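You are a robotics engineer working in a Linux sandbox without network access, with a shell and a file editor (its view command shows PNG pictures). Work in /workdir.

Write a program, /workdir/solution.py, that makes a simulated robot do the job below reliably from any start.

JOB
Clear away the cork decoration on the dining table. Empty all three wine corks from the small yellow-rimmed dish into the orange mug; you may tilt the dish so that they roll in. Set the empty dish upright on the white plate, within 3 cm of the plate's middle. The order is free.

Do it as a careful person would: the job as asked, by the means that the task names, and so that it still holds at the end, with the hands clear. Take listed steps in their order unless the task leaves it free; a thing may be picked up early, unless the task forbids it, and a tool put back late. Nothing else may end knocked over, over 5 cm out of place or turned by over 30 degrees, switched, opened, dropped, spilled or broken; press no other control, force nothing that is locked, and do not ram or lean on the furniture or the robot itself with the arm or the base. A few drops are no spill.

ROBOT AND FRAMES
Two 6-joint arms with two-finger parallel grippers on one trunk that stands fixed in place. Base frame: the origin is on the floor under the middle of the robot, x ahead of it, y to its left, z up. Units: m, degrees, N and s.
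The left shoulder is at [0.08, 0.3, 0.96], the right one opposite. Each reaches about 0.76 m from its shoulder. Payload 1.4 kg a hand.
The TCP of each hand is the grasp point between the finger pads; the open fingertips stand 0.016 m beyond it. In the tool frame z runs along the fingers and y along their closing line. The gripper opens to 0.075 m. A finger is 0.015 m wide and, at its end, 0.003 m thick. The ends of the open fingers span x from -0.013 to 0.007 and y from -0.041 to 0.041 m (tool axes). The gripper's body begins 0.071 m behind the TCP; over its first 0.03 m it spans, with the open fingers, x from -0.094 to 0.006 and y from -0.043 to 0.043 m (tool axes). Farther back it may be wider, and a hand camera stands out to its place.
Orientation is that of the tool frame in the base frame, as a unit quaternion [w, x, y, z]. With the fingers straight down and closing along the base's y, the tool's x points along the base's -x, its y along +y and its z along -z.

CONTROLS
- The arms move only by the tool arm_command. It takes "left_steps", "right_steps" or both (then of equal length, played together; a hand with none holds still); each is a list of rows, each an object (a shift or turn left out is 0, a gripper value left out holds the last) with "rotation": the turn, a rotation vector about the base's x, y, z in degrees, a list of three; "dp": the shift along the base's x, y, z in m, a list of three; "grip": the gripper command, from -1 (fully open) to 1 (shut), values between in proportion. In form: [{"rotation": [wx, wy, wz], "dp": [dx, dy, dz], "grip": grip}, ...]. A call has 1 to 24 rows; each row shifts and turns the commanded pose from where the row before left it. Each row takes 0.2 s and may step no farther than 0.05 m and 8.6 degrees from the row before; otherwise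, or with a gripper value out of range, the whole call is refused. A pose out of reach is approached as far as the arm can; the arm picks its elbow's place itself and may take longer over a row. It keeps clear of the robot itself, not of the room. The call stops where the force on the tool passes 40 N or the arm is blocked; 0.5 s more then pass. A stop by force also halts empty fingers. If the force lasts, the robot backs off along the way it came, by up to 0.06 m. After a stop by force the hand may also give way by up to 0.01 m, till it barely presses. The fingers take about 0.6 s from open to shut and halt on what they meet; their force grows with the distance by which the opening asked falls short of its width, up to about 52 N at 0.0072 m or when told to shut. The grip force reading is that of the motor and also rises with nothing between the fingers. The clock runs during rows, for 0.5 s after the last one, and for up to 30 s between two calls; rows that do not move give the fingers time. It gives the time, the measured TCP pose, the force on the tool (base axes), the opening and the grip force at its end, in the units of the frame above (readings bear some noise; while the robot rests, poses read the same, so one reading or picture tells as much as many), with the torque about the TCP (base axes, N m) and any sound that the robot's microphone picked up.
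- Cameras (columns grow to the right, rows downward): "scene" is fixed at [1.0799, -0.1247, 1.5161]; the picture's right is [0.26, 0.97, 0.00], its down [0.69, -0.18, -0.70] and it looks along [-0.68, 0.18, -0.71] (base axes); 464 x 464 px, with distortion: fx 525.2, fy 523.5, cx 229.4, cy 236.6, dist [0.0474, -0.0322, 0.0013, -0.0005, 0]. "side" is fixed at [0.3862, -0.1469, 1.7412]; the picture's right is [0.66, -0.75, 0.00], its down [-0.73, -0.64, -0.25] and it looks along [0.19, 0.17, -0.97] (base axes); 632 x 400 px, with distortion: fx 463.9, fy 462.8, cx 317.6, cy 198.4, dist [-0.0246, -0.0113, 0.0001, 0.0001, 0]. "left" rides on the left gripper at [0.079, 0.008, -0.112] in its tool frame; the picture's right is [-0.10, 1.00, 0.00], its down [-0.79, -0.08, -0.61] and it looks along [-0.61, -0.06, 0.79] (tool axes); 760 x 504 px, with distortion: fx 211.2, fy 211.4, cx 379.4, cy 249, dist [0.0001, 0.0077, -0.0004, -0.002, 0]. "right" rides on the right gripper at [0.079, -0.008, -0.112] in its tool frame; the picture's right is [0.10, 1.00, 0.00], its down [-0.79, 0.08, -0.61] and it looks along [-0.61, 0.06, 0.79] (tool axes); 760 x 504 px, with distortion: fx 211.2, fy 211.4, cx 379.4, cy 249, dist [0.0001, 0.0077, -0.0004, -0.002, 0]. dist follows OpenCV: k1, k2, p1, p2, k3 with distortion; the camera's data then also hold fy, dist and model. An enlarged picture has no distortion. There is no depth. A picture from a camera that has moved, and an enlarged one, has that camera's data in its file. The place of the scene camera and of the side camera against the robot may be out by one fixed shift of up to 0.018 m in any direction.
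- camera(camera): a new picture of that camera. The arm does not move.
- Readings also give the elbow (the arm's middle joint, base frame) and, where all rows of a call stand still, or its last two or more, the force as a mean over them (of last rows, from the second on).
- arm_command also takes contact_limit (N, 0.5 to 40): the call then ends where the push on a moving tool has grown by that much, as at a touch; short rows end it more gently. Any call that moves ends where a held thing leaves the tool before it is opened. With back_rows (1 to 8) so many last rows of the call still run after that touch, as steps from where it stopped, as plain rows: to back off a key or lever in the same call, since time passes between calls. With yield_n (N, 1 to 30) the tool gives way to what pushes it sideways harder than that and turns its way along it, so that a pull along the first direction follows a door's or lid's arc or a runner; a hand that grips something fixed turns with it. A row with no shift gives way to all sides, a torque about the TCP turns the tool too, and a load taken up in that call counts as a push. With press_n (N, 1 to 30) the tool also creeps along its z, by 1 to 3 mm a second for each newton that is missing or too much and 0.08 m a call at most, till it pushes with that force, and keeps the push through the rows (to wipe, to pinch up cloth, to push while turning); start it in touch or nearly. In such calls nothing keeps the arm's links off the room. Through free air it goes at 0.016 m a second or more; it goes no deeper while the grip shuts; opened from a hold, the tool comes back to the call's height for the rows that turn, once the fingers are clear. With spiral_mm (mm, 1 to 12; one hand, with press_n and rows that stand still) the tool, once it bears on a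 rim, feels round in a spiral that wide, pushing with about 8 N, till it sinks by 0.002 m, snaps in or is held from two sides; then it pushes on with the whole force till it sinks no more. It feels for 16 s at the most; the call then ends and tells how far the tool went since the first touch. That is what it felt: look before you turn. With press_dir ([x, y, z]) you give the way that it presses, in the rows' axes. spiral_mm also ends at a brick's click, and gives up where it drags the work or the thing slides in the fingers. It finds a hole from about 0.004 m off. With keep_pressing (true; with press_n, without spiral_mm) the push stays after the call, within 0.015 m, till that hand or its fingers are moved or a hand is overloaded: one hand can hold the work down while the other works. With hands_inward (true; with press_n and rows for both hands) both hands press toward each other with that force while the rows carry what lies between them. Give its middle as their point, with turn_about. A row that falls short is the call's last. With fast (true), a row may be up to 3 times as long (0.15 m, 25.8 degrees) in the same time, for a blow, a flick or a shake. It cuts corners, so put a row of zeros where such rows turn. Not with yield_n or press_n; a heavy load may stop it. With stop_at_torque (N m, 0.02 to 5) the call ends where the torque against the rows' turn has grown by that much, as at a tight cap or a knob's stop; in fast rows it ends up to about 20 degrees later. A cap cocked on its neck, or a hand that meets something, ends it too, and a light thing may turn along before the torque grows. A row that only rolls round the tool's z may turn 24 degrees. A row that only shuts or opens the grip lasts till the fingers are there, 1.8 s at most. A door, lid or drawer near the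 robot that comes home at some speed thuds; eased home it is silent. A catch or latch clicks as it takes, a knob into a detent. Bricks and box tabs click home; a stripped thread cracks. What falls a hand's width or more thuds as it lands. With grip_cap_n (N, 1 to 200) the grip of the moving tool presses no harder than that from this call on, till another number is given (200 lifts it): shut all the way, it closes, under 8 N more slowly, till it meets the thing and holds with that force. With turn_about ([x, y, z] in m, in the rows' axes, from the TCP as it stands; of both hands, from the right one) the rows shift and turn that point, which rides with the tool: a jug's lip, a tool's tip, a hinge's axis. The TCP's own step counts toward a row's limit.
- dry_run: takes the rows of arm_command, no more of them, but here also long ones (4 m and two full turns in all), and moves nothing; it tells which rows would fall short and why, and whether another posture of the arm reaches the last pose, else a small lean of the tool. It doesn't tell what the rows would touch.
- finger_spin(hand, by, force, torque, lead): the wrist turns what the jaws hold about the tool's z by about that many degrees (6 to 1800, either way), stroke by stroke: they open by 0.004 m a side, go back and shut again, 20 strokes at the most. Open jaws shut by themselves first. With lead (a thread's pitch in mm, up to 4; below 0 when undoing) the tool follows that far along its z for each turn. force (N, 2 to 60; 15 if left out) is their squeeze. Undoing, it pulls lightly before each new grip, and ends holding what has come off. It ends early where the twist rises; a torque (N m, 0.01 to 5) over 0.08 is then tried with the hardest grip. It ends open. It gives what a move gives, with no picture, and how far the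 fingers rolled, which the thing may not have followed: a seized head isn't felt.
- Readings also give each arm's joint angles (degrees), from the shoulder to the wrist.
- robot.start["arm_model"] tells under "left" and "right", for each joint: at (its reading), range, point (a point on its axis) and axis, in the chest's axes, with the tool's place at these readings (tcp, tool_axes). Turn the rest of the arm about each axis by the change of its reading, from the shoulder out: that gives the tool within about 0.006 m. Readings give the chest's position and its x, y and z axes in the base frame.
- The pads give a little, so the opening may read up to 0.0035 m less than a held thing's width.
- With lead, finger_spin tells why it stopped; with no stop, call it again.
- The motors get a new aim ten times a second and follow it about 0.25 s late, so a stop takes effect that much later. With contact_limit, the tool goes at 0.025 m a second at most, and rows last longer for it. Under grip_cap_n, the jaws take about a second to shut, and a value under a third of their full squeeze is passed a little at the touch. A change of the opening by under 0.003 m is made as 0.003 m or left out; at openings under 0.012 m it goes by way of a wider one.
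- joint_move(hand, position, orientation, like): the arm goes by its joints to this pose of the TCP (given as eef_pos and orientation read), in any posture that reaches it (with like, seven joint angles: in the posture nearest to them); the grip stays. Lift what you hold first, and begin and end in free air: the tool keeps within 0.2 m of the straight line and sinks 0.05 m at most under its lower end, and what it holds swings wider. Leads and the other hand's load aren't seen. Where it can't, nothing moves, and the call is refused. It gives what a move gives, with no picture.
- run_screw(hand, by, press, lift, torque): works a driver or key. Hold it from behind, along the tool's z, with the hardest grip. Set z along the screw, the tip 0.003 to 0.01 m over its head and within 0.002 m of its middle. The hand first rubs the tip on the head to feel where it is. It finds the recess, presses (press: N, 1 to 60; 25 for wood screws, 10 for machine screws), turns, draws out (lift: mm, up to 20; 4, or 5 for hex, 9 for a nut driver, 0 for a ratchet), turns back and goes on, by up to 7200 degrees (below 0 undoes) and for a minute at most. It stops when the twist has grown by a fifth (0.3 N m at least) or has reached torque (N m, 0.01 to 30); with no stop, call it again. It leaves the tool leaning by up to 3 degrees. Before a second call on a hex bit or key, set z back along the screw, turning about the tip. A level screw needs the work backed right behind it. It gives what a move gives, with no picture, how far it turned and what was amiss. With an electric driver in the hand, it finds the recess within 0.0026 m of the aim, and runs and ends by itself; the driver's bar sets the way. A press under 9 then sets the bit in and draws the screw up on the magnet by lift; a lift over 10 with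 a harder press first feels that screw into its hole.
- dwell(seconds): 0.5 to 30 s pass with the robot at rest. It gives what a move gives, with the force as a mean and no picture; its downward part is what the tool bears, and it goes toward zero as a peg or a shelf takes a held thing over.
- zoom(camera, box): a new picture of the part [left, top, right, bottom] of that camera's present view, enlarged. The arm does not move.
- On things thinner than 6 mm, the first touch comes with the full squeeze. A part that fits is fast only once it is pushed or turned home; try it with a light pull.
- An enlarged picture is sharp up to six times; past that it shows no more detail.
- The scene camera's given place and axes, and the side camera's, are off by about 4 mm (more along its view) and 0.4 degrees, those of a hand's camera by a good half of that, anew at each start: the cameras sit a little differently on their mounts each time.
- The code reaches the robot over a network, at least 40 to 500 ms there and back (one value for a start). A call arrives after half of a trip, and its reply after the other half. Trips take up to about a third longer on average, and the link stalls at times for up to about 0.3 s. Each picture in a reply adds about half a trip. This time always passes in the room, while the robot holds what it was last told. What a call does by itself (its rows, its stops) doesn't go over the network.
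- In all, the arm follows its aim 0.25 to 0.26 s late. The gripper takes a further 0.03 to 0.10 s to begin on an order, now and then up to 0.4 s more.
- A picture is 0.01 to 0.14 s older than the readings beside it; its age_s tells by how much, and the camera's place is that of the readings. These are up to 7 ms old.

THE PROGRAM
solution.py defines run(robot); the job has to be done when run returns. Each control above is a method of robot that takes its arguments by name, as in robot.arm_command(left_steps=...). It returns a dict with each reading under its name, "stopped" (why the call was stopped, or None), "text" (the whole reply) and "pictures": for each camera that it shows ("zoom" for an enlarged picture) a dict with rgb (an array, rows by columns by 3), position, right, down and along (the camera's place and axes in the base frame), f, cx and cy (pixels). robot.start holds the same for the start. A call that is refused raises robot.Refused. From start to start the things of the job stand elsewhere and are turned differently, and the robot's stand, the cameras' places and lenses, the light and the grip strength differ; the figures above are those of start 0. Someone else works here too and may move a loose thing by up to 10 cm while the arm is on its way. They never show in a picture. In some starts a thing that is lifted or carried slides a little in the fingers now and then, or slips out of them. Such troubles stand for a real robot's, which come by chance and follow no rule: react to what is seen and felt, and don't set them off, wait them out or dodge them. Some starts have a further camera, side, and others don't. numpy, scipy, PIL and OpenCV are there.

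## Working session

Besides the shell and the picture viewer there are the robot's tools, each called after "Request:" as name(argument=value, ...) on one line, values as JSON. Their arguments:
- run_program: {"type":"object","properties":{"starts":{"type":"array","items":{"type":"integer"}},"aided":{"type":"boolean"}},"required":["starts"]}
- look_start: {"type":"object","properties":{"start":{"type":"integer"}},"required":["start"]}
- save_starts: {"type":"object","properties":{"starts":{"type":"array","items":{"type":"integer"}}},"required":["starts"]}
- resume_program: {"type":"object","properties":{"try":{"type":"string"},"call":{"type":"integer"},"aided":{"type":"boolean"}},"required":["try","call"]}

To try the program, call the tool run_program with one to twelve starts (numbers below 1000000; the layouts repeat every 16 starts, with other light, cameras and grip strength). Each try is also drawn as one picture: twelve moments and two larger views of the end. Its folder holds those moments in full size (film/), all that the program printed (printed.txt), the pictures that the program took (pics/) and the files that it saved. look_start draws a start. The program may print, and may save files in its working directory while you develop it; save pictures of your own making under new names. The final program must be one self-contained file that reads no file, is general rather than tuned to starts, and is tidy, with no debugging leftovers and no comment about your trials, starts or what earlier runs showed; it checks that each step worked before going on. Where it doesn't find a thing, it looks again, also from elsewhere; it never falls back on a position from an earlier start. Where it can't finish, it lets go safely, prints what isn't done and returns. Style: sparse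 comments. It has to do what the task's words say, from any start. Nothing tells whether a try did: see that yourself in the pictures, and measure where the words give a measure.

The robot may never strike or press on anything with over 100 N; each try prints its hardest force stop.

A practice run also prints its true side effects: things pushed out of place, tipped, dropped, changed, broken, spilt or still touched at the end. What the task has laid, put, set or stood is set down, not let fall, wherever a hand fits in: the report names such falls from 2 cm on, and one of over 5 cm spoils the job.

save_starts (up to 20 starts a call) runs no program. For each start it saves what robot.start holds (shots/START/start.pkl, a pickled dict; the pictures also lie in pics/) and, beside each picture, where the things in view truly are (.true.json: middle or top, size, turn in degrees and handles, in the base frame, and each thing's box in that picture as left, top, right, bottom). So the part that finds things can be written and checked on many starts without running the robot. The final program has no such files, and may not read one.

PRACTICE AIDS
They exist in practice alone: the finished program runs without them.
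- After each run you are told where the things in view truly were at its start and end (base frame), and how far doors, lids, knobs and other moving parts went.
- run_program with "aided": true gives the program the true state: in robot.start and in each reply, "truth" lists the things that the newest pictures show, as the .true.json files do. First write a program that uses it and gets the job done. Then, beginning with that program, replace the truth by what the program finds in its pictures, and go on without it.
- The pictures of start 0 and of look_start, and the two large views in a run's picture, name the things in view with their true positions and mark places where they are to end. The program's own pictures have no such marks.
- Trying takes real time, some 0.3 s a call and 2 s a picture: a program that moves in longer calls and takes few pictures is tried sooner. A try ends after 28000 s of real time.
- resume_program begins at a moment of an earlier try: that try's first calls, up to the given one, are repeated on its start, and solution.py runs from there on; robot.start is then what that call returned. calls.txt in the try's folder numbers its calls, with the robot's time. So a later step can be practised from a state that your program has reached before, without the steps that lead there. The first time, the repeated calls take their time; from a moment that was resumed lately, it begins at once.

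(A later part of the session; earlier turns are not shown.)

```bash
cd /workdir; ls -la . dev runs; cat dev/build.sh; cat dev/p1_head.py dev/p2_view.py
```

```text
.:
total 36
drwxr-xr-x  7 agent agent 4096 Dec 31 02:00 .
drwxr-xr-x 22 root  root  4096 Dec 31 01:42 ..
drwxr-xr-x  3 agent agent 4096 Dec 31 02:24 dev
drwxr-xr-x  2 agent agent 4096 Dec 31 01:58 pics
drwxr-xr-x  7 agent agent 4096 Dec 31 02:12 runs
drwxr-xr-x 38 agent agent 4096 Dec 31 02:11 shots
-rw-r--r--  1 agent agent 1325 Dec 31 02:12 solution.py
drwxr-xr-x  3 agent agent 4096 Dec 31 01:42 start0
-rw-r--r--  1 agent agent  947 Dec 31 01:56 tools.py

dev:
total 124
drwxr-xr-x 3 agent agent  4096 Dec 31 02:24 .
drwxr-xr-x 7 agent agent  4096 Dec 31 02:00 ..
drwxr-xr-x 2 agent agent  4096 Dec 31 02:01 __pycache__
-rw-r--r-- 1 agent agent  1653 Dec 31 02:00 base.py
-rw-r--r-- 1 agent agent    42 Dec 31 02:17 build.sh
-rw-r--r-- 1 agent agent  1544 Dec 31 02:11 cal1.py
-rw-r--r-- 1 agent agent   877 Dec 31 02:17 cal2.py
-rw-r--r-- 1 agent agent  2228 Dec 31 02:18 cal3.py
-rw-r--r-- 1 agent agent  1585 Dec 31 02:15 g1.py
-rw-r--r-- 1 agent agent  1839 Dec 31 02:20 p1_head.py
-rw-r--r-- 1 agent agent  8072 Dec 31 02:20 p2_view.py
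-rw-r--r-- 1 agent agent  9546 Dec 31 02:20 p3_corks.py
-rw-r--r-- 1 agent agent 15737 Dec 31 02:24 p4_plan.py
-rw-r--r-- 1 agent agent 35194 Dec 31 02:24 sol.py
-rw-r--r-- 1 agent agent  1734 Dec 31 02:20 t_cork.py
-rw-r--r-- 1 agent agent  2064 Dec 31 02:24 t_plan.py
-rw-r--r-- 1 agent agent  1836 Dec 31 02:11 v0.py

runs:
total 28
drwxr-xr-x 7 agent agent 4096 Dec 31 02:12 .
drwxr-xr-x 7 agent agent 4096 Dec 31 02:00 ..
drwxr-xr-x 4 agent agent 4096 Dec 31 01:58 002_start0
drwxr-xr-x 4 agent agent 4096 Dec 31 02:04 003_start0
drwxr-xr-x 4 agent agent 4096 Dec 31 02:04 003_start12
drwxr-xr-x 4 agent agent 4096 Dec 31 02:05 003_start7
drwxr-xr-x 4 agent agent 4096 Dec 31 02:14 005_start0
cd /workdir/dev; cat p[0-9]_*.py > sol.py
"""Move the corks one by one from the dish into the mug, then set the dish on the plate."""
from dataclasses import dataclass, replace
from itertools import product

import cv2
import numpy as np
from scipy.ndimage import map_coordinates
from scipy.optimize import least_squares
from scipy.spatial.transform import Rotation

UP = np.array([0.0, 0.0, 1.0])
DOWNWARD = np.diag([-1.0, 1.0, -1.0])
USUAL_TABLE_HEIGHT = 0.75
CORKS = 3
CORK_RADIUS, CORK_HALF = 0.0115, 0.021
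# Radius and height of the circle where each thing's white face ends.
RIMS = {"dish": (0.0464, 0.027), "mug": (0.035, 0.09), "plate": (0.09, 0.021), "glass": (0.034, 0.1)}

# The dish's inner and outer face: distance from its axis, height over the table.
BOWL_INNER = np.array([[0, 0.006], [0.022, 0.0065], [0.03, 0.01], [0.036, 0.0145], [0.042, 0.0215], [0.0464, 0.028]])
BOWL_OUTER = np.array([[0, 0], [0.024, 0], [0.032, 0.0055], [0.039, 0.012], [0.045, 0.02], [0.05, 0.028]])


def unit(v):
    v = np.asarray(v, float)
    return v / np.maximum(np.linalg.norm(v, axis=-1, keepdims=True), 1e-12)


def norm(v):
    return np.linalg.norm(v, axis=-1)


def turn(degrees):
    return Rotation.from_rotvec(degrees, degrees=True).as_matrix()


def turn_of(matrix):
    return Rotation.from_matrix(matrix).as_rotvec(degrees=True)


def grid(*axes):
    return np.stack(np.meshgrid(*axes, indexing="ij"), -1).reshape(-1, len(axes))


def across(axis):
    """Two unit vectors square to the axis and to each other."""
    helper = np.where(np.abs(axis[..., 2:]) < 0.9, UP, [1.0, 0.0, 0.0])
    first = unit(np.cross(helper, axis))
    return first, np.cross(axis, first)


def circle(radius, count=72, axis=UP):
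    angle = np.arange(count)[:, None] * 2 * np.pi / count
    first, second = across(axis)
    return radius * (np.cos(angle) * first + np.sin(angle) * second)


# ---------------------------------------------------------------- pictures

class View:
    """A picture with its camera; place and axes can be corrected."""

    def __init__(self, picture):
        self.place = np.array(picture["position"], float)
        axes = np.array([picture["right"], picture["down"], picture["along"]], float).T
        self.axes = Rotation.from_matrix(axes).as_matrix()
        self.focal = np.array([picture["f"], picture.get("fy", picture["f"])], float)
        self.centre = np.array([picture["cx"], picture["cy"]], float)
        self.dist = np.array(picture.get("dist", np.zeros(5)), float)
        self.rgb = cv2.GaussianBlur(np.asarray(picture["rgb"], np.float32), (0, 0), 0.8)
        self.size = np.array(self.rgb.shape[1::-1])
        red, green, self.blue = np.moveaxis(self.rgb, 2, 0)
        self.colour = red - 1.6 * self.blue
        self.tint = (red - self.blue) / (red + self.blue + 20)
        self.yellow = (green - self.blue) / np.maximum(red - self.blue, 20)
        self.white = (np.clip((0.26 - np.abs(self.tint)) / 0.12, 0, 1)
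                      * np.clip((self.blue - 45) / 35, 0, 1))

    def project(self, points, place=None, axes=None):
        local = (points - (self.place if place is None else place)) @ (self.axes if axes is None else axes)
        flat = np.clip(local[..., :2] / np.maximum(local[..., 2:], 1e-3), -2.5, 2.5)
        if self.dist.any():
            k1, k2, p1, p2, k3 = self.dist
            x, y = flat[..., 0], flat[..., 1]
            r2 = x * x + y * y
            gain = 1 + r2 * (k1 + r2 * (k2 + r2 * k3))
            flat = np.stack([x * gain + 2 * p1 * x * y + p2 * (r2 + 2 * x * x),
                             y * gain + p1 * (r2 + 2 * y * y) + 2 * p2 * x * y], -1)
        return flat * self.focal + self.centre

    def shows(self, pixels, border=0):
        return ((pixels >= border) & (pixels <= self.size - 1 - border)).all(-1)

    def scale(self, point):
        """Pixels per metre at a point."""
        return self.focal[0] / max((point - self.place) @ self.axes[:, 2], 0.02)

    @staticmethod
    def sample(image, pixels, outside=0.0):
        return map_coordinates(image, [pixels[..., 1], pixels[..., 0]], order=1, cval=outside)


def outward(outline):
    tangent = np.roll(outline, -1, 0) - np.roll(outline, 1, 0)
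    normal = unit(np.stack([tangent[:, 1], -tangent[:, 0]], 1))
    return normal * np.sign(((outline - outline.mean(0)) * normal).sum())


def rim_edges(view, outline, reach):
    """Where white turns to colour near an outline: points, normals and which were found."""
    normal = outward(outline)
    steps = np.arange(-reach - 3, reach + 3.01, 0.5)
    pixels = outline[:, None] + steps[None, :, None] * normal[:, None]
    colour, tint, white = (view.sample(image, pixels, np.nan) for image in (view.colour, view.tint, view.white))
    rise = np.zeros_like(colour)
    rise[:, 6:-6] = ((colour[:, 8:-4] - colour[:, 4:-8])
                     * (np.maximum(white[:, :-12], white[:, 2:-10]) > 0.6)
                     * (np.maximum(tint[:, 12:], tint[:, 9:-3]) > 0.17))
    rise = np.nan_to_num(rise)
    best = np.clip((rise * (1 - 0.3 * np.abs(steps) / (reach + 3))).argmax(1), 1, len(steps) - 2)
    before, peak, after = (rise[np.arange(len(best)), best + k] for k in (-1, 0, 1))
    shift = np.clip(0.5 * (before - after) / np.minimum(before - 2 * peak + after, -1e-6), -0.5, 0.5)
    return outline + (steps[best] + 0.5 * shift)[:, None] * normal, normal, peak > 16


def rim_score(view, name, centres):
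    """How much each centre looks like the middle of this rim, from 0 to 1."""
    radius = RIMS[name][0]
    gap = max(0.002, 1.6 / view.scale(centres.mean(0)))
    ring = circle(radius, 40)
    middle = centres.mean(0)
    normal = outward(view.project(middle + ring)) * gap * view.scale(middle)
    outline = view.project(centres[:, None] + ring)
    inner = view.sample(view.white, outline - 1.3 * normal)
    outer = view.sample(np.clip(view.tint / 0.3, 0, 1), outline + 0.9 * normal)
    return (inner * outer).mean(1)


def seek_rim(view, name, guess, span):
    """The centre within span of the guess, across the line of sight, that fits the picture best."""
    sight = unit(guess - view.place)
    basis = np.array([*across(sight), sight])
    best, score = guess, 0.0
    for span, step in ((span, max(0.003, span / 22)), (0.005, 0.001)):
        side = np.arange(-span, span + 1e-6, step)
        offsets = grid(side, side, np.array([-0.05, 0, 0.05]) * min(norm(guess - view.place), 0.25))
        centres = best + offsets[norm(offsets[:, :2]) <= span + 1e-6] @ basis
        scores = rim_score(view, name, centres)
        best, score = centres[scores.argmax()], scores.max()
    return best, score


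def fit_rim(view, name, guess, slack=0.03):
    """The rim's centre from one picture, and the share of the rim that agrees with it."""
    ring, centre = circle(RIMS[name][0]), guess
    for reach in (0.004, 0.002, 0.0012):
        scale = view.scale(centre)
        points, normal, found = rim_edges(view, view.project(centre + ring), max(2.0, reach * scale))
        if found.sum() < 12:
            return centre, 0.0

        def misfit(c):
            return ((view.project(c + ring) - points) * normal).sum(1)[found]

        centre = least_squares(lambda c: np.r_[misfit(c) / 0.5, (c - guess) / slack], centre,
                               loss="cauchy", x_scale=0.001).x
    return centre, (np.abs(misfit(centre)) < max(0.8, 0.0005 * scale)).sum() / len(ring)


def register(views, rims, pivot, slack, twist):
    """Correct a camera, common to the views, so that the known rims fall where they are seen.

    The correction is a turn about the pivot and a shift. Returns both and each rim's share of agreement.
    """
    place, axes = views[0].place.copy(), views[0].axes.copy()
    prior = np.r_[[twist] * 3, [slack] * 3]
    state, spread = np.zeros(6), np.diag(prior ** 2)
    seen, shares = {}, {}

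    def pose(x):
        spin = turn(x[:3])
        return pivot + x[3:] + spin @ (place - pivot), spin @ axes

    def adopt(x):
        for view in views:
            view.place, view.axes = pose(x)

    def misfits(x):
        camera = pose(x)
        return [((view.project(ring, *camera) - points) * normal).sum(1) / noise
                for view, ring, points, normal, noise in seen.values()]

    for name, centre in rims.items():
        ring = centre + circle(RIMS[name][0])
        view = max(views, key=lambda v: (round(v.shows(v.project(ring)).mean(), 1), v.focal[0]))
        if view.shows(view.project(ring)).mean() < 0.4:
            continue
        lever = np.c_[np.radians(np.cross(np.eye(3), centre - pivot).T), np.eye(3)]
        span = 0.004 + 2.6 * np.sqrt(np.linalg.eigvalsh(lever @ spread @ lever.T).max())
        apparent, score = seek_rim(view, name, centre, span)
        if score < 0.25:
            continue
        outline = view.project(ring - centre + apparent)
        trial, scale = state, view.scale(centre)
        noise = max(0.5, 0.0004 * scale)
        for attempt, reach in enumerate((0.004, 0.003, 0.0015)):
            points, normal, found = rim_edges(view, outline, max(2.0, reach * scale))
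            seen[name] = view, ring[found], points[found], normal[found], noise
            for loss in ("soft_l1", "cauchy")[min(attempt, 1):]:
                fit = least_squares(lambda x: np.r_[np.concatenate(misfits(x)), x / prior], trial,
                                    loss=loss, x_scale=prior)
                trial = fit.x
            outline = view.project(ring, *pose(trial))
        agree = {key: (np.abs(m) < 1.6).sum() / len(ring) for key, m in zip(seen, misfits(trial))}
        if (agree[name] < 0.3 or np.abs(trial / prior).max() > 3.5
                or any(agree[key] < 0.8 * shares[key] for key in shares)):
            del seen[name]
            continue
        state, shares = trial, agree
        spread = np.linalg.inv(fit.jac.T @ fit.jac / 9 + np.diag(prior ** -2.0))
        adopt(state)
    return turn(state[:3]), state[3:], shares
```

```bash
cd /workdir; cat dev/p3_corks.py dev/p4_plan.py
```

```text
# ---------------------------------------------------------------- corks

@dataclass
class Cork:
    centre: np.ndarray
    axis: np.ndarray

    def distance(self, points):
        """Signed distance of points from the cork's surface."""
        offset = points - self.centre
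        along = offset @ self.axis
        radial = np.sqrt(np.maximum((offset * offset).sum(-1) - along ** 2, 0))
        return corner_distance(radial - CORK_RADIUS, np.abs(along) - CORK_HALF)

    def surface(self):
        ring = circle(CORK_RADIUS, 10, self.axis)
        return np.vstack([self.centre + ring + s * self.axis for s in np.linspace(-CORK_HALF, CORK_HALF, 5)])


def corner_distance(a, b):
    return np.hypot(np.maximum(a, 0), np.maximum(b, 0)) + np.minimum(np.maximum(a, b), 0)


class Silhouette:
    """What one camera sees through a level window: cork, no cork, or nothing known."""

    PITCH = 0.0008

    def __init__(self, view, middle, half):
        self.eye, self.middle, self.half = view.place.copy(), middle, half
        side = np.arange(-half, half + 1e-9, self.PITCH)
        self.points = middle + grid(side, side, [0.0]).reshape(len(side), len(side), 3)
        self.pixels = view.project(self.points)
        self.known = view.shows(self.pixels)
        self.cork = np.zeros_like(self.known)

    def room(self, points):
        """How far the sight line to each point is from any that shows no cork; below 0 on those."""
        clear = (self.known & ~self.cork).astype(np.uint8)
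        field = cv2.distanceTransform(1 - clear, cv2.DIST_L2, 5) - cv2.distanceTransform(clear, cv2.DIST_L2, 5)
        reach = (self.middle[2] - self.eye[2]) / (points[..., 2:] - self.eye[2])
        cells = ((self.eye + (points - self.eye) * reach - self.middle)[..., :2] + self.half) / self.PITCH
        room = map_coordinates(np.minimum(field, 40), [cells[..., 0], cells[..., 1]], order=1, cval=40)
        return room * self.PITCH / reach[..., 0]

    def rays(self, mask):
        direction = unit(self.points[mask] - self.eye)
        return np.c_[direction, np.cross(direction, self.eye)]

    def sparse(self, every):
        mask = np.zeros_like(self.known)
        mask[::every, ::every] = True
        mask &= self.known
        return self.rays(mask), self.cork[mask]

    def border(self):
        """Rays on both sides of the corks' outline."""
        near = [cv2.dilate(m.astype(np.uint8), cv2.getStructuringElement(cv2.MORPH_CROSS, (3, 3))) > 0
                for m in (self.known & self.cork, self.known & ~self.cork)]
        return self.rays(near[0] & near[1] & self.known)


def ray_gap(rays, centres, axes):
    """By how much each ray misses each cork; below 0 for a hit. Rays are direction and moment."""
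    direction, moment = rays[:, :3], rays[:, 3:]
    cos = axes @ direction.T
    sin = np.sqrt(np.maximum(1 - cos ** 2, 1e-6))
    side = (axes @ moment.T - np.cross(centres, axes) @ direction.T) / sin
    along = (axes @ np.cross(moment, direction).T - (centres * axes).sum(1)[:, None]
             + (centres @ direction.T) * cos) / sin
    arc = np.sqrt(np.maximum(CORK_RADIUS ** 2 - side ** 2, 1e-7))
    slope = np.minimum(np.abs(cos * side) / arc, 3)
    end = (np.abs(along) - CORK_HALF * sin - np.abs(cos) * arc) / np.sqrt(1 + slope ** 2)
    return corner_distance(np.abs(side) - CORK_RADIUS, end)


def cork_axes(steepest):
    axes = [[np.cos(a) * np.cos(e), np.sin(a) * np.cos(e), np.sin(e)]
            for e in np.radians(np.arange(0, steepest + 1, 15))
            for a in np.linspace(0, 2 * np.pi if e else np.pi, max(1, int(24 * np.cos(e))) if e else 15, False)]
    return np.array(axes)


def possible_corks(silhouettes, centres, axes, floor):
    """The poses, out of all given centres and axes, that stay within every silhouette and over the floor."""
    def room(points):
        return np.min([s.room(points) for s in silhouettes] + [points[..., 2] - floor(points)], 0)

    centres = centres[room(centres) > CORK_RADIUS - 0.003]
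    centres, axes = np.repeat(centres, len(axes), 0), np.tile(axes, (len(centres), 1))
    for sign in (1, -1):
        keep = room(centres + sign * (CORK_HALF - 0.005) * axes) > 0.002
        centres, axes = centres[keep], axes[keep]
    first, second = across(axes)
    excess = np.zeros(len(centres))
    for sign, angle in product((1, -1), np.arange(6) * np.pi / 3):
        edge = centres + sign * CORK_HALF * axes + CORK_RADIUS * (np.cos(angle) * first + np.sin(angle) * second)
        excess += np.minimum(room(edge), 0) ** 2
        keep = excess < 0.009 ** 2
        centres, axes, first, second, excess = (a[keep] for a in (centres, axes, first, second, excess))
    return centres, axes


def refine_corks(corks, silhouettes, floor):
    """Fit the corks to the outlines; returns them and the misfit as a share of the cork area."""
    border = np.vstack([s.border() for s in silhouettes])
    rays, is_cork = (np.concatenate(part) for part in zip(*(s.sparse(3) for s in silhouettes)))
    border, sign = border[::2], np.where(is_cork, 1, -1)
    start = np.array([c.centre for c in corks])
    axes = np.array([c.axis for c in corks])
    first, second = across(axes)

    def unpack(x):
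        x = x.reshape(-1, 5)
        return start + x[:, :3], unit(axes + (x[:, 3:4] * first + x[:, 4:] * second) / CORK_HALF)

    def misfit(x):
        centres, directions = unpack(x)
        ends = np.stack([centres + s * (CORK_HALF - 0.006) * directions for s in (-1, -0.5, 0, 0.5, 1)], 1)
        parts = [ray_gap(border, centres, directions).min(0),
                 np.maximum(sign * ray_gap(rays, centres, directions).min(0), 0),
                 np.minimum(ends[..., 2] - floor(ends) - CORK_RADIUS + 0.002, 0).ravel() * 3, 0.1 * x]
        for i in range(len(corks)):
            gaps = Cork(centres[i], directions[i]).distance(np.delete(ends[:, 1:4], i, 0))
            parts.append(3 * np.minimum(gaps - CORK_RADIUS + 0.001, 0).ravel())
        return np.concatenate(parts)

    fit = least_squares(misfit, np.zeros(5 * len(corks)), loss="soft_l1", f_scale=0.0007, x_scale=0.001,
                        max_nfev=25, ftol=1e-3, gtol=None)
    centres, axes = unpack(fit.x)
    wrong = np.clip(sign * ray_gap(rays, centres, axes).min(0) / 0.0015, 0, 1).sum()
    return [Cork(*pose) for pose in zip(centres, axes)], wrong / max(is_cork.sum(), 1)


def fit_corks(silhouettes, centres, axes, floor, most):
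    """The fewest corks that explain the silhouettes, and the share left unexplained."""
    rays, is_cork = (np.concatenate(part) for part in zip(*(s.sparse(4) for s in silhouettes)))
    if is_cork.sum() < 14 * len(silhouettes):
        return [], 0.0
    centres, axes = possible_corks(silhouettes, centres, axes, floor)
    if not len(centres):
        return [], 1.0
    random = np.random.default_rng(0)
    pick = random.permutation(len(centres))[:16000]
    centres, axes = centres[pick], axes[pick]
    hits = np.vstack([ray_gap(rays, centres[i:i + 500], axes[i:i + 500]) < 0 for i in range(0, len(pick), 500)])
    cover, cost = hits[:, is_cork].astype(np.float32), hits[:, ~is_cork].sum(1)
    cores = np.stack([centres + s * (CORK_HALF - CORK_RADIUS) * axes for s in (-1, 0, 1)], 1)

    def gains(others):
        gain = cover @ (1 - cover[others].max(0, initial=0)) - cost
        for i in others:
            gap = Cork(centres[i], axes[i]).distance(cores).min(1)
            gain = gain - 5e3 * np.maximum(CORK_RADIUS - 0.003 - gap, 0)
        return gain

    best = [], 1.0
    for count in range(1, most + 1):
        sets = {}
        for _ in range(1 if count == 1 else 24):
            chosen = list(random.integers(len(centres), size=count - 1))
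            for _ in range(3 * count):
                others = chosen[len(chosen) + 1 - count:]
                gain = gains(others)
                chosen = others + [int(gain.argmax())]
            sets[tuple(sorted(chosen))] = gain.max() + cover[others].max(0, initial=0).sum() - cost[others].sum()
        ranked = sorted(sets, key=sets.get, reverse=True)
        if count < most and sets[ranked[0]] < 0.7 * is_cork.sum():
            continue
        fits = [refine_corks([Cork(centres[i], axes[i]) for i in chosen], silhouettes, floor) for chosen in ranked[:4]]
        fit = min(fits, key=lambda f: f[1])
        if fit[1] < 0.7 * best[1]:
            best = fit
        if best[1] < 0.04:
            break
    return best


def dish_silhouette(view, dish, hidden):
    """The corks against the dish's white inside; None where the dish is not in clear view."""
    radius = RIMS["dish"][0]
    seen = Silhouette(view, dish, radius)
    reach = norm(seen.points - dish)
    seen.known &= (reach < radius - max(0.0012, 2 / view.scale(dish))) & ~hidden(seen.eye, seen.points)
    if seen.known.sum() < 0.6 * (reach < radius).sum():
        return None
    tint = view.sample(view.tint, seen.pixels)
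    white = np.percentile(tint[seen.known], 25)
    cork = seen.known & (tint > white + 0.14)
    seen.cork = cv2.morphologyEx(cork.astype(np.uint8), cv2.MORPH_OPEN, np.ones((3, 3), np.uint8)) > 0
    return seen


def corks_in_dish(silhouettes, dish, most):
    table = dish[2] - RIMS["dish"][1]
    side = np.arange(-0.04, 0.0401, 0.0025)
    offsets = grid(side, side, np.arange(0.0175, 0.05, 0.003))
    centres = offsets[norm(offsets[:, :2]) < 0.041] + [dish[0], dish[1], table]

    def floor(points):
        return table + np.interp(norm(points[..., :2] - dish[:2]), *BOWL_INNER.T) - 0.001

    return fit_corks(silhouettes, centres, cork_axes(90), floor, most)


# ---------------------------------------------------------------- shapes and reach

class Turned:
    """Signed distance from a round body that stands on the table."""

    CELL = 0.0005

    def __init__(self, profile):
        solid = np.zeros((500, 400), np.uint8)
        cv2.fillPoly(solid, [np.round((np.asarray(profile) + [0, 0.03]) / self.CELL).astype(np.int32)], 1)
        self.field = self.CELL * (cv2.distanceTransform(1 - solid, cv2.DIST_L2, 5)
                                  - cv2.distanceTransform(solid, cv2.DIST_L2, 5))

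    def distance(self, offsets):
        row = np.clip((offsets[..., 2] + 0.03) / self.CELL + 0.5, 0, 499).astype(int)
        column = np.minimum(np.hypot(offsets[..., 0], offsets[..., 1]) / self.CELL + 0.5, 399).astype(int)
        return self.field[row, column]


BODIES = {
    "dish": Turned(np.vstack([BOWL_INNER, BOWL_OUTER[::-1]])),
    "mug": Turned([[0, 0], [0.0385, 0], [0.0385, 0.09], [0.034, 0.09], [0.034, 0.045], [0, 0.045]]),
    "plate": Turned([[0, 0], [0.055, 0], [0.09, 0.018], [0.09, 0.023], [0.058, 0.018], [0.048, 0.008], [0, 0.007]]),
    "glass": Turned([[0, 0], [0.036, 0], [0.036, 0.1], [0, 0.1]]),
}
TALL = ("mug", "glass")


class Table:
    """Where the things stand."""

    def __init__(self):
        self.height = USUAL_TABLE_HEIGHT
        self.foot = {}
        self.handle = None

    def rim(self, name):
        return self.foot[name] + RIMS[name][1] * UP

    def rims(self, *names):
        return {name: self.rim(name) for name in names if name in self.foot}

    def distance(self, points, names):
        gap = np.full(points.shape[:-1], 1.0)
        for name in names:
            if name == "top":
                gap = np.minimum(gap, points[..., 2] - self.height)
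            elif name in self.foot:
                offsets = points - self.foot[name]
                gap = np.minimum(gap, BODIES[name].distance(offsets))
                if name == "mug":
                    gap = np.minimum(gap, self.handle_distance(offsets))
        return gap

    def handle_distance(self, offsets):
        if self.handle is None:
            flat = np.abs(norm(offsets[..., :2]) - 0.057) - 0.02
        else:
            flat = corner_distance(np.abs(offsets @ self.handle - 0.057) - 0.02,
                                   np.abs(offsets @ np.cross(UP, self.handle)) - 0.011)
        return corner_distance(flat, offsets[..., 2] - 0.084)

    def hidden(self, eyes, points, names=TALL):
        """Whether a tall thing stands between each eye and point."""
        sight = unit(eyes - points)
        steps = np.arange(0.01, 0.2, 0.006).reshape((-1,) + (1,) * sight.ndim)
        return self.distance(points + steps * sight, names).min(0) < 0.003


# Sections of a finger in the tool frame: z, x from, x to, thickness.
FINGER = np.array([[0.016, -0.003, 0.005, 0.003], [0.008, -0.008, 0.007, 0.004], [0, -0.013, 0.008, 0.005],
                   [-0.015, -0.024, 0.008, 0.009], [-0.03, -0.038, 0.008, 0.016], [-0.045, -0.056, 0.008, 0.021],
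                   [-0.06, -0.088, 0.008, 0.024], [-0.075, -0.09, 0.008, 0.024]])
FINGER_POINTS = np.array([
    [x, y, z] for z in (0.016, 0.012, 0.007, 0.001, -0.006, -0.014, -0.023, -0.034, -0.046, -0.06, -0.075)
    for low, high, thick in [[np.interp(-z, -FINGER[:, 0], FINGER[:, k]) for k in (1, 2, 3)]]
    for x in np.linspace(low, high, 3 if z > -0.02 else 4) for y in (0, thick)])
BODY_POINTS = np.vstack([
    grid(np.linspace(-0.094, 0.008, 4), np.linspace(-0.05, 0.05, 4), [-0.072, -0.095]),
    *[circle(radius, 10) + [-0.044, 0, z] for radius, z in ((0.035, -0.12), (0.06, -0.15), (0.06, -0.19))],
    grid([0.072, 0.1], [-0.02, 0.02], [-0.105, -0.135]), grid([0.01, 0.03, 0.05], [0.0], [-0.122])])
CAMERA = np.array([0.079, 0.0, -0.112])
WIDEST = 0.075


def finger_points(opening):
    one = FINGER_POINTS + [0, opening / 2, 0]
    return np.vstack([one, one * [1, -1, 1]])


def hand_points(opening):
    return np.vstack([finger_points(opening), BODY_POINTS])


def placed(points, places, axes):
    """Tool-frame points at each of the poses."""
    return places[..., None, :] + points @ np.swapaxes(axes, -1, -2)


def frames(y, z):
    return np.stack([np.cross(y, z), y, z], -1)


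def leaning(heading, pitch, roll, lean=0):
    """Tool axes: fingers down, tipped outward by pitch along the heading, sideways by lean, and rolled."""
    angles = np.stack(np.broadcast_arrays(heading, 180 - np.asarray(pitch), lean, roll), -1)
    spin = Rotation.from_euler("ZYX", angles[..., :3], degrees=True).as_matrix()
    return spin @ turn(angles[..., 3:] * UP)


class Linkage:
    """An arm's kinematics: heading, three pitch joints, wrist yaw and roll, in degrees."""

    def __init__(self, model, chest):
        point, axis = np.array(model["point"]) + chest, np.array(model["axis"])
        tcp, tool = np.array(model["tcp"]) + chest, np.array(model["tool_axes"]).T
        wrist = point[6] + axis[6] * ((point[5] - point[6]) @ axis[6])
        self.base = np.array([*point[0][:2], point[1][2]])
        self.offset = norm(point[1] - self.base)
        self.links = norm(np.diff([point[1], point[3], point[4], wrist], axis=0))
        self.wrist = (wrist - tcp) @ tool
        ranges = np.array(model["range"])[[0, 1, 3, 4, 5, 6]]
        self.limits = ranges - ranges.mean(1, keepdims=True)
        pitch_zero = np.array(model["at"])[[1, 3, 4]] - self.joints(tcp, tool)[1:4]
        self.limits[1:4] = ranges[1:4] - pitch_zero[:, None]
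        self.limits[2, 0] = 18

    def heading(self, point):
        return np.degrees(np.arctan2(point[..., 1] - self.base[1], point[..., 0] - self.base[0]))

    def joints(self, places, axes):
        wrist = places + axes @ self.wrist
        heading = self.heading(wrist)
        local = turn(-heading[..., None] * UP) @ axes
        pitch = np.arctan2(local[..., 0, 2], local[..., 2, 2]) % (2 * np.pi)
        yaw, roll = -np.arcsin(np.clip(local[..., 1, 2], -1, 1)), np.arctan2(local[..., 1, 0], local[..., 1, 1])
        upper, fore, short = self.links
        out = norm((wrist - self.base)[..., :2]) - self.offset - short * np.sin(pitch)
        rise = wrist[..., 2] - self.base[2] - short * np.cos(pitch)
        bend = np.arccos(np.clip((out ** 2 + rise ** 2 - upper ** 2 - fore ** 2) / (2 * upper * fore), -1, 1))
        shoulder = np.arctan2(out, rise) - np.arctan2(fore * np.sin(bend), upper + fore * np.cos(bend))
        return np.stack([heading, *np.degrees([shoulder, bend, pitch - shoulder - bend, yaw, roll])], -1)

    def pose(self, joints):
        pitches = np.cumsum(joints[..., 1:4], -1)
        axes = leaning(joints[..., 0], 180 - pitches[..., 2], joints[..., 5], joints[..., 4])
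        out, heading = self.offset + np.sin(np.radians(pitches)) @ self.links, np.radians(joints[..., 0])
        wrist = np.stack([out * np.cos(heading), out * np.sin(heading), np.cos(np.radians(pitches)) @ self.links], -1)
        return self.base + wrist - axes @ self.wrist, axes

    def margin(self, places, axes):
        """Degrees left to the nearest joint limit or to a stretched elbow."""
        joints = self.joints(places, axes)
        return np.minimum(joints - self.limits[:, 0], self.limits[:, 1] - joints).min(-1)


# ---------------------------------------------------------------- plans

STANDOFF = 0.035
TRAVEL = 0.15


@dataclass
class Plan:
    score: float
    hand: object
    place: np.ndarray
    axes: np.ndarray
    opening: float
    aim: object = None

    def back(self, distance):
        return self.place - distance * self.axes[:, 2]


def over(places, height):
    return np.concatenate([places[..., :2], np.maximum(places[..., 2:], height)], -1)


def way_in(table, places, axes):
    """TCP places on the way from travel height to a grasp."""
    backs = [places - distance * axes[..., 2] for distance in (0, 0.01, 0.022, STANDOFF)]
    top = over(backs[-1], table.height + TRAVEL)
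    return np.stack(backs + [backs[-1] + share * (top - backs[-1]) for share in (0.25, 0.5, 1)])


def reach_score(hand, way, axes):
    margin = np.min([hand.margin(places, axes) for places in (way[0], way[3], way[-1])], 0)
    return np.where(margin > 5, -0.12 * np.maximum(22 - margin, 0), -np.inf)


def room_score(gap):
    """Marks for the distance from things that the hand must not touch."""
    return np.where(gap > 0.004, -300 * np.maximum(0.02 - gap, 0), -np.inf)


def sight_score(table, places, axes, rim):
    """Marks for how well the hand camera sees a rim."""
    eyes = places + axes @ CAMERA
    covered = table.hidden(eyes[:, None], rim + circle(RIMS["dish"][0], 8)).mean(1)
    return -6 * covered - 15 * np.maximum(0.5 - unit(eyes - rim)[:, 2], 0)


def novelty(places, axes, tried):
    """A deduction for grasps like ones that have failed."""
    marks = np.zeros(len(places))
    for plan in tried:
        marks -= 3 * (norm(places - plan.place) < 0.012) * (np.einsum("nij,ij->n", axes, plan.axes) > 2.75)
    return marks


def plan_cork(hand, table, corks, index, tried):
    """The best grasp of one cork by one hand, across its middle or by its two ends."""
    cork, others = corks[index], corks[:index] + corks[index + 1:]
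    pitch, lean = grid(np.arange(-5, 56, 5.0), np.arange(-30, 31, 7.5)).T
    fingers = leaning(hand.linkage.heading(cork.centre), pitch, 0, lean)[..., 2]
    fingers = fingers[np.abs(fingers @ cork.axis) < 0.995]
    sideways = unit(np.cross(fingers, cork.axis))
    endways = np.cross(cork.axis, sideways)
    endways = endways[np.unique(np.round(endways @ across(cork.axis)[0] / 0.06), return_index=True)[1]]
    kinds = [(frames(sign * sideways, fingers), 2 * CORK_RADIUS, slide, gap)
             for sign, slide, gap in product((1, -1), (-0.007, 0, 0.007), (0.0045, 0.008))]
    kinds += [(frames(sign * np.tile(cork.axis, (len(endways), 1)), endways), 2 * CORK_HALF, 0, gap)
              for sign, gap in product((1, -1), (0.0045, 0.007))]
    pinned = sum(other.distance(cork.surface() + 0.008 * UP).min() < -0.003 for other in others)
    best = None
    for axes, width, slide, gap in kinds:
        places = cork.centre + slide * cork.axis - axes @ [0, 0, 0.007]
        score = reach_score(hand, way_in(table, places, axes), axes)
        keep = np.isfinite(score) & (axes[:, 2, 2] < -0.5)
        if not keep.any():
            continue
        places, axes, score = places[keep], axes[keep], score[keep]
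        way, opening = way_in(table, places, axes), width + 2 * gap
        tips = placed(finger_points(opening), way[:3], axes)
        firm = table.distance(tips, ("dish", "plate", "top")).min((0, 2))
        loose = np.min([np.ones(len(places))] + [other.distance(tips).min((0, 2)) for other in others], 0)
        score += room_score(np.minimum(table.distance(placed(hand_points(opening), way, axes), TALL).min((0, 2)),
                                       table.distance(placed(BODY_POINTS, places, axes), ("dish", "top")).min(1)))
        score -= 700 * np.maximum(0.004 - firm, 0) + 500 * np.maximum(0.005 - loose, 0) + 400 * (0.008 - gap)
        score -= 4 * (1 + axes[:, 2, 2]) + 3 * axes[:, 2, 1] ** 2 + 100 * abs(slide) + 6 * pinned
        score += sight_score(table, way[3], axes, table.rim("dish")) + novelty(places, axes, tried)
        k = score.argmax()
        if np.isfinite(score[k]) and (best is None or score[k] > best.score):
            best = Plan(score[k], hand, places[k], axes[k], opening, (cork, width))
    return best


def plan_drop(hand, table, held, width):
    """The lowest clear pose that has the held cork in the middle of the mug's mouth."""
    rim = table.rim("mug")
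    pitch, lean, roll, rise = grid(np.arange(0, 71, 5.0), [-15, 0, 15], np.arange(-105, 106, 15.0),
                                   np.arange(-0.012, 0.025, 0.004)).T
    axes = leaning(hand.linkage.heading(rim), pitch, roll, lean)
    places = rim + rise[:, None] * UP - axes @ held.centre
    top = over(places, table.height + TRAVEL)
    margin = np.minimum(hand.margin(places, axes), hand.margin(top, axes))
    keep = margin > 5
    if not keep.any():
        return None
    places, axes, rise, roll, margin = (a[keep] for a in (places, axes, rise, roll, margin))
    opening = width + 0.008
    mouth = table.distance(placed(hand_points(opening), places, axes), ("mug",)).min(1)
    score = room_score(table.distance(placed(hand_points(opening), places, axes), ("glass", "top")).min(1))
    score += np.where(mouth > 0.002, -1000 * np.maximum(0.007 - mouth, 0), -np.inf)
    score -= 150 * rise + 0.12 * np.maximum(22 - margin, 0) + 3 * (1 + axes[:, 2, 2]) + 3 * axes[:, 2, 1] ** 2
    score -= 0.006 * np.abs(roll - hand.joints()[5]) + 15 * np.maximum(0.45 - unit(places + axes @ CAMERA - rim)[:, 2], 0)
    k = score.argmax()
    return Plan(score[k], hand, places[k], axes[k], opening) if np.isfinite(score[k]) else None


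WALL_SLOPE = 33.0
WELL = 0.007
PINCH_OPEN, PINCH_RELEASE = 0.022, 0.016


def plan_setting(hand, table, offsets, axes, target):
    """For each hold on the level dish: the marks, TCP place and axes of its best turn at the target."""
    best = np.full(len(axes), -np.inf), np.zeros_like(offsets), axes.copy()
    for angle in np.arange(-90, 91, 7.5):
        spin = turn(angle * UP)
        places, turned = target + offsets @ spin.T, spin @ axes
        way = way_in(table, places, turned)
        score = reach_score(hand, way, turned) - 0.01 * abs(angle)
        good = np.flatnonzero(np.isfinite(score))
        if not len(good):
            continue
        lifted = places[good] + np.array([0.03, 0.06])[:, None, None] * UP
        points = placed(hand_points(PINCH_RELEASE), np.vstack([way[:, good], lifted]), turned[good])
        score[good] += room_score(table.distance(points, TALL).min((0, 2)))
        score[good] -= 700 * np.maximum(0.004 - table.distance(points[0], ("plate", "top")).min(1), 0)
        better = score > best[0]
        for kept, new in zip(best, (score, places, turned)):
            kept[better] = new[better]
    return best


def plan_dish(hand, table, tried):
    """The best pinch on the dish's wall that also lets this hand set it on the plate."""
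    foot = table.foot["dish"]
    bearing, misfit, swing, sign = grid(np.arange(-90, 91, 7.5) + 180 + hand.linkage.heading(foot),
                                        [-8, 0, 8, 16], np.arange(-45, 46, 15.0), [1, -1]).T
    out = np.stack([np.cos(np.radians(bearing)), np.sin(np.radians(bearing)), 0 * bearing], 1)
    slope, swung = np.radians(WALL_SLOPE + misfit)[:, None], np.radians(swing)[:, None]
    down, face = -np.sin(slope) * out - np.cos(slope) * UP, np.cos(slope) * out - np.sin(slope) * UP
    axes = frames(sign[:, None] * face, np.cos(swung) * down + np.sin(swung) * np.cross(UP, out))
    places = foot + 0.0437 * out + 0.021 * UP - 0.006 * axes[..., 2]
    score = reach_score(hand, way_in(table, places, axes), axes) - 0.15 * np.abs(misfit) - 0.001 * swing ** 2
    keep = np.isfinite(score)
    if not keep.any():
        return None
    places, axes, score = places[keep], axes[keep], score[keep]
    way = way_in(table, places, axes)
    points = placed(hand_points(PINCH_OPEN), np.vstack([way, [places + 0.04 * UP]]), axes)
    score += room_score(table.distance(points, TALL).min((0, 2)))
    score -= 700 * np.maximum(0.004 - table.distance(points[0], ("plate", "top")).min(1), 0)
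    score += sight_score(table, way[3], axes, table.rim("dish")) + novelty(places, axes, tried)
    keep = np.argsort(-score)[:200]
    places, axes = places[keep], axes[keep]
    score = score[keep] + plan_setting(hand, table, places - foot, axes, table.foot["plate"] + WELL * UP)[0]
    k = score.argmax()
    return Plan(score[k], hand, places[k], axes[k], PINCH_OPEN) if np.isfinite(score[k]) else None
```

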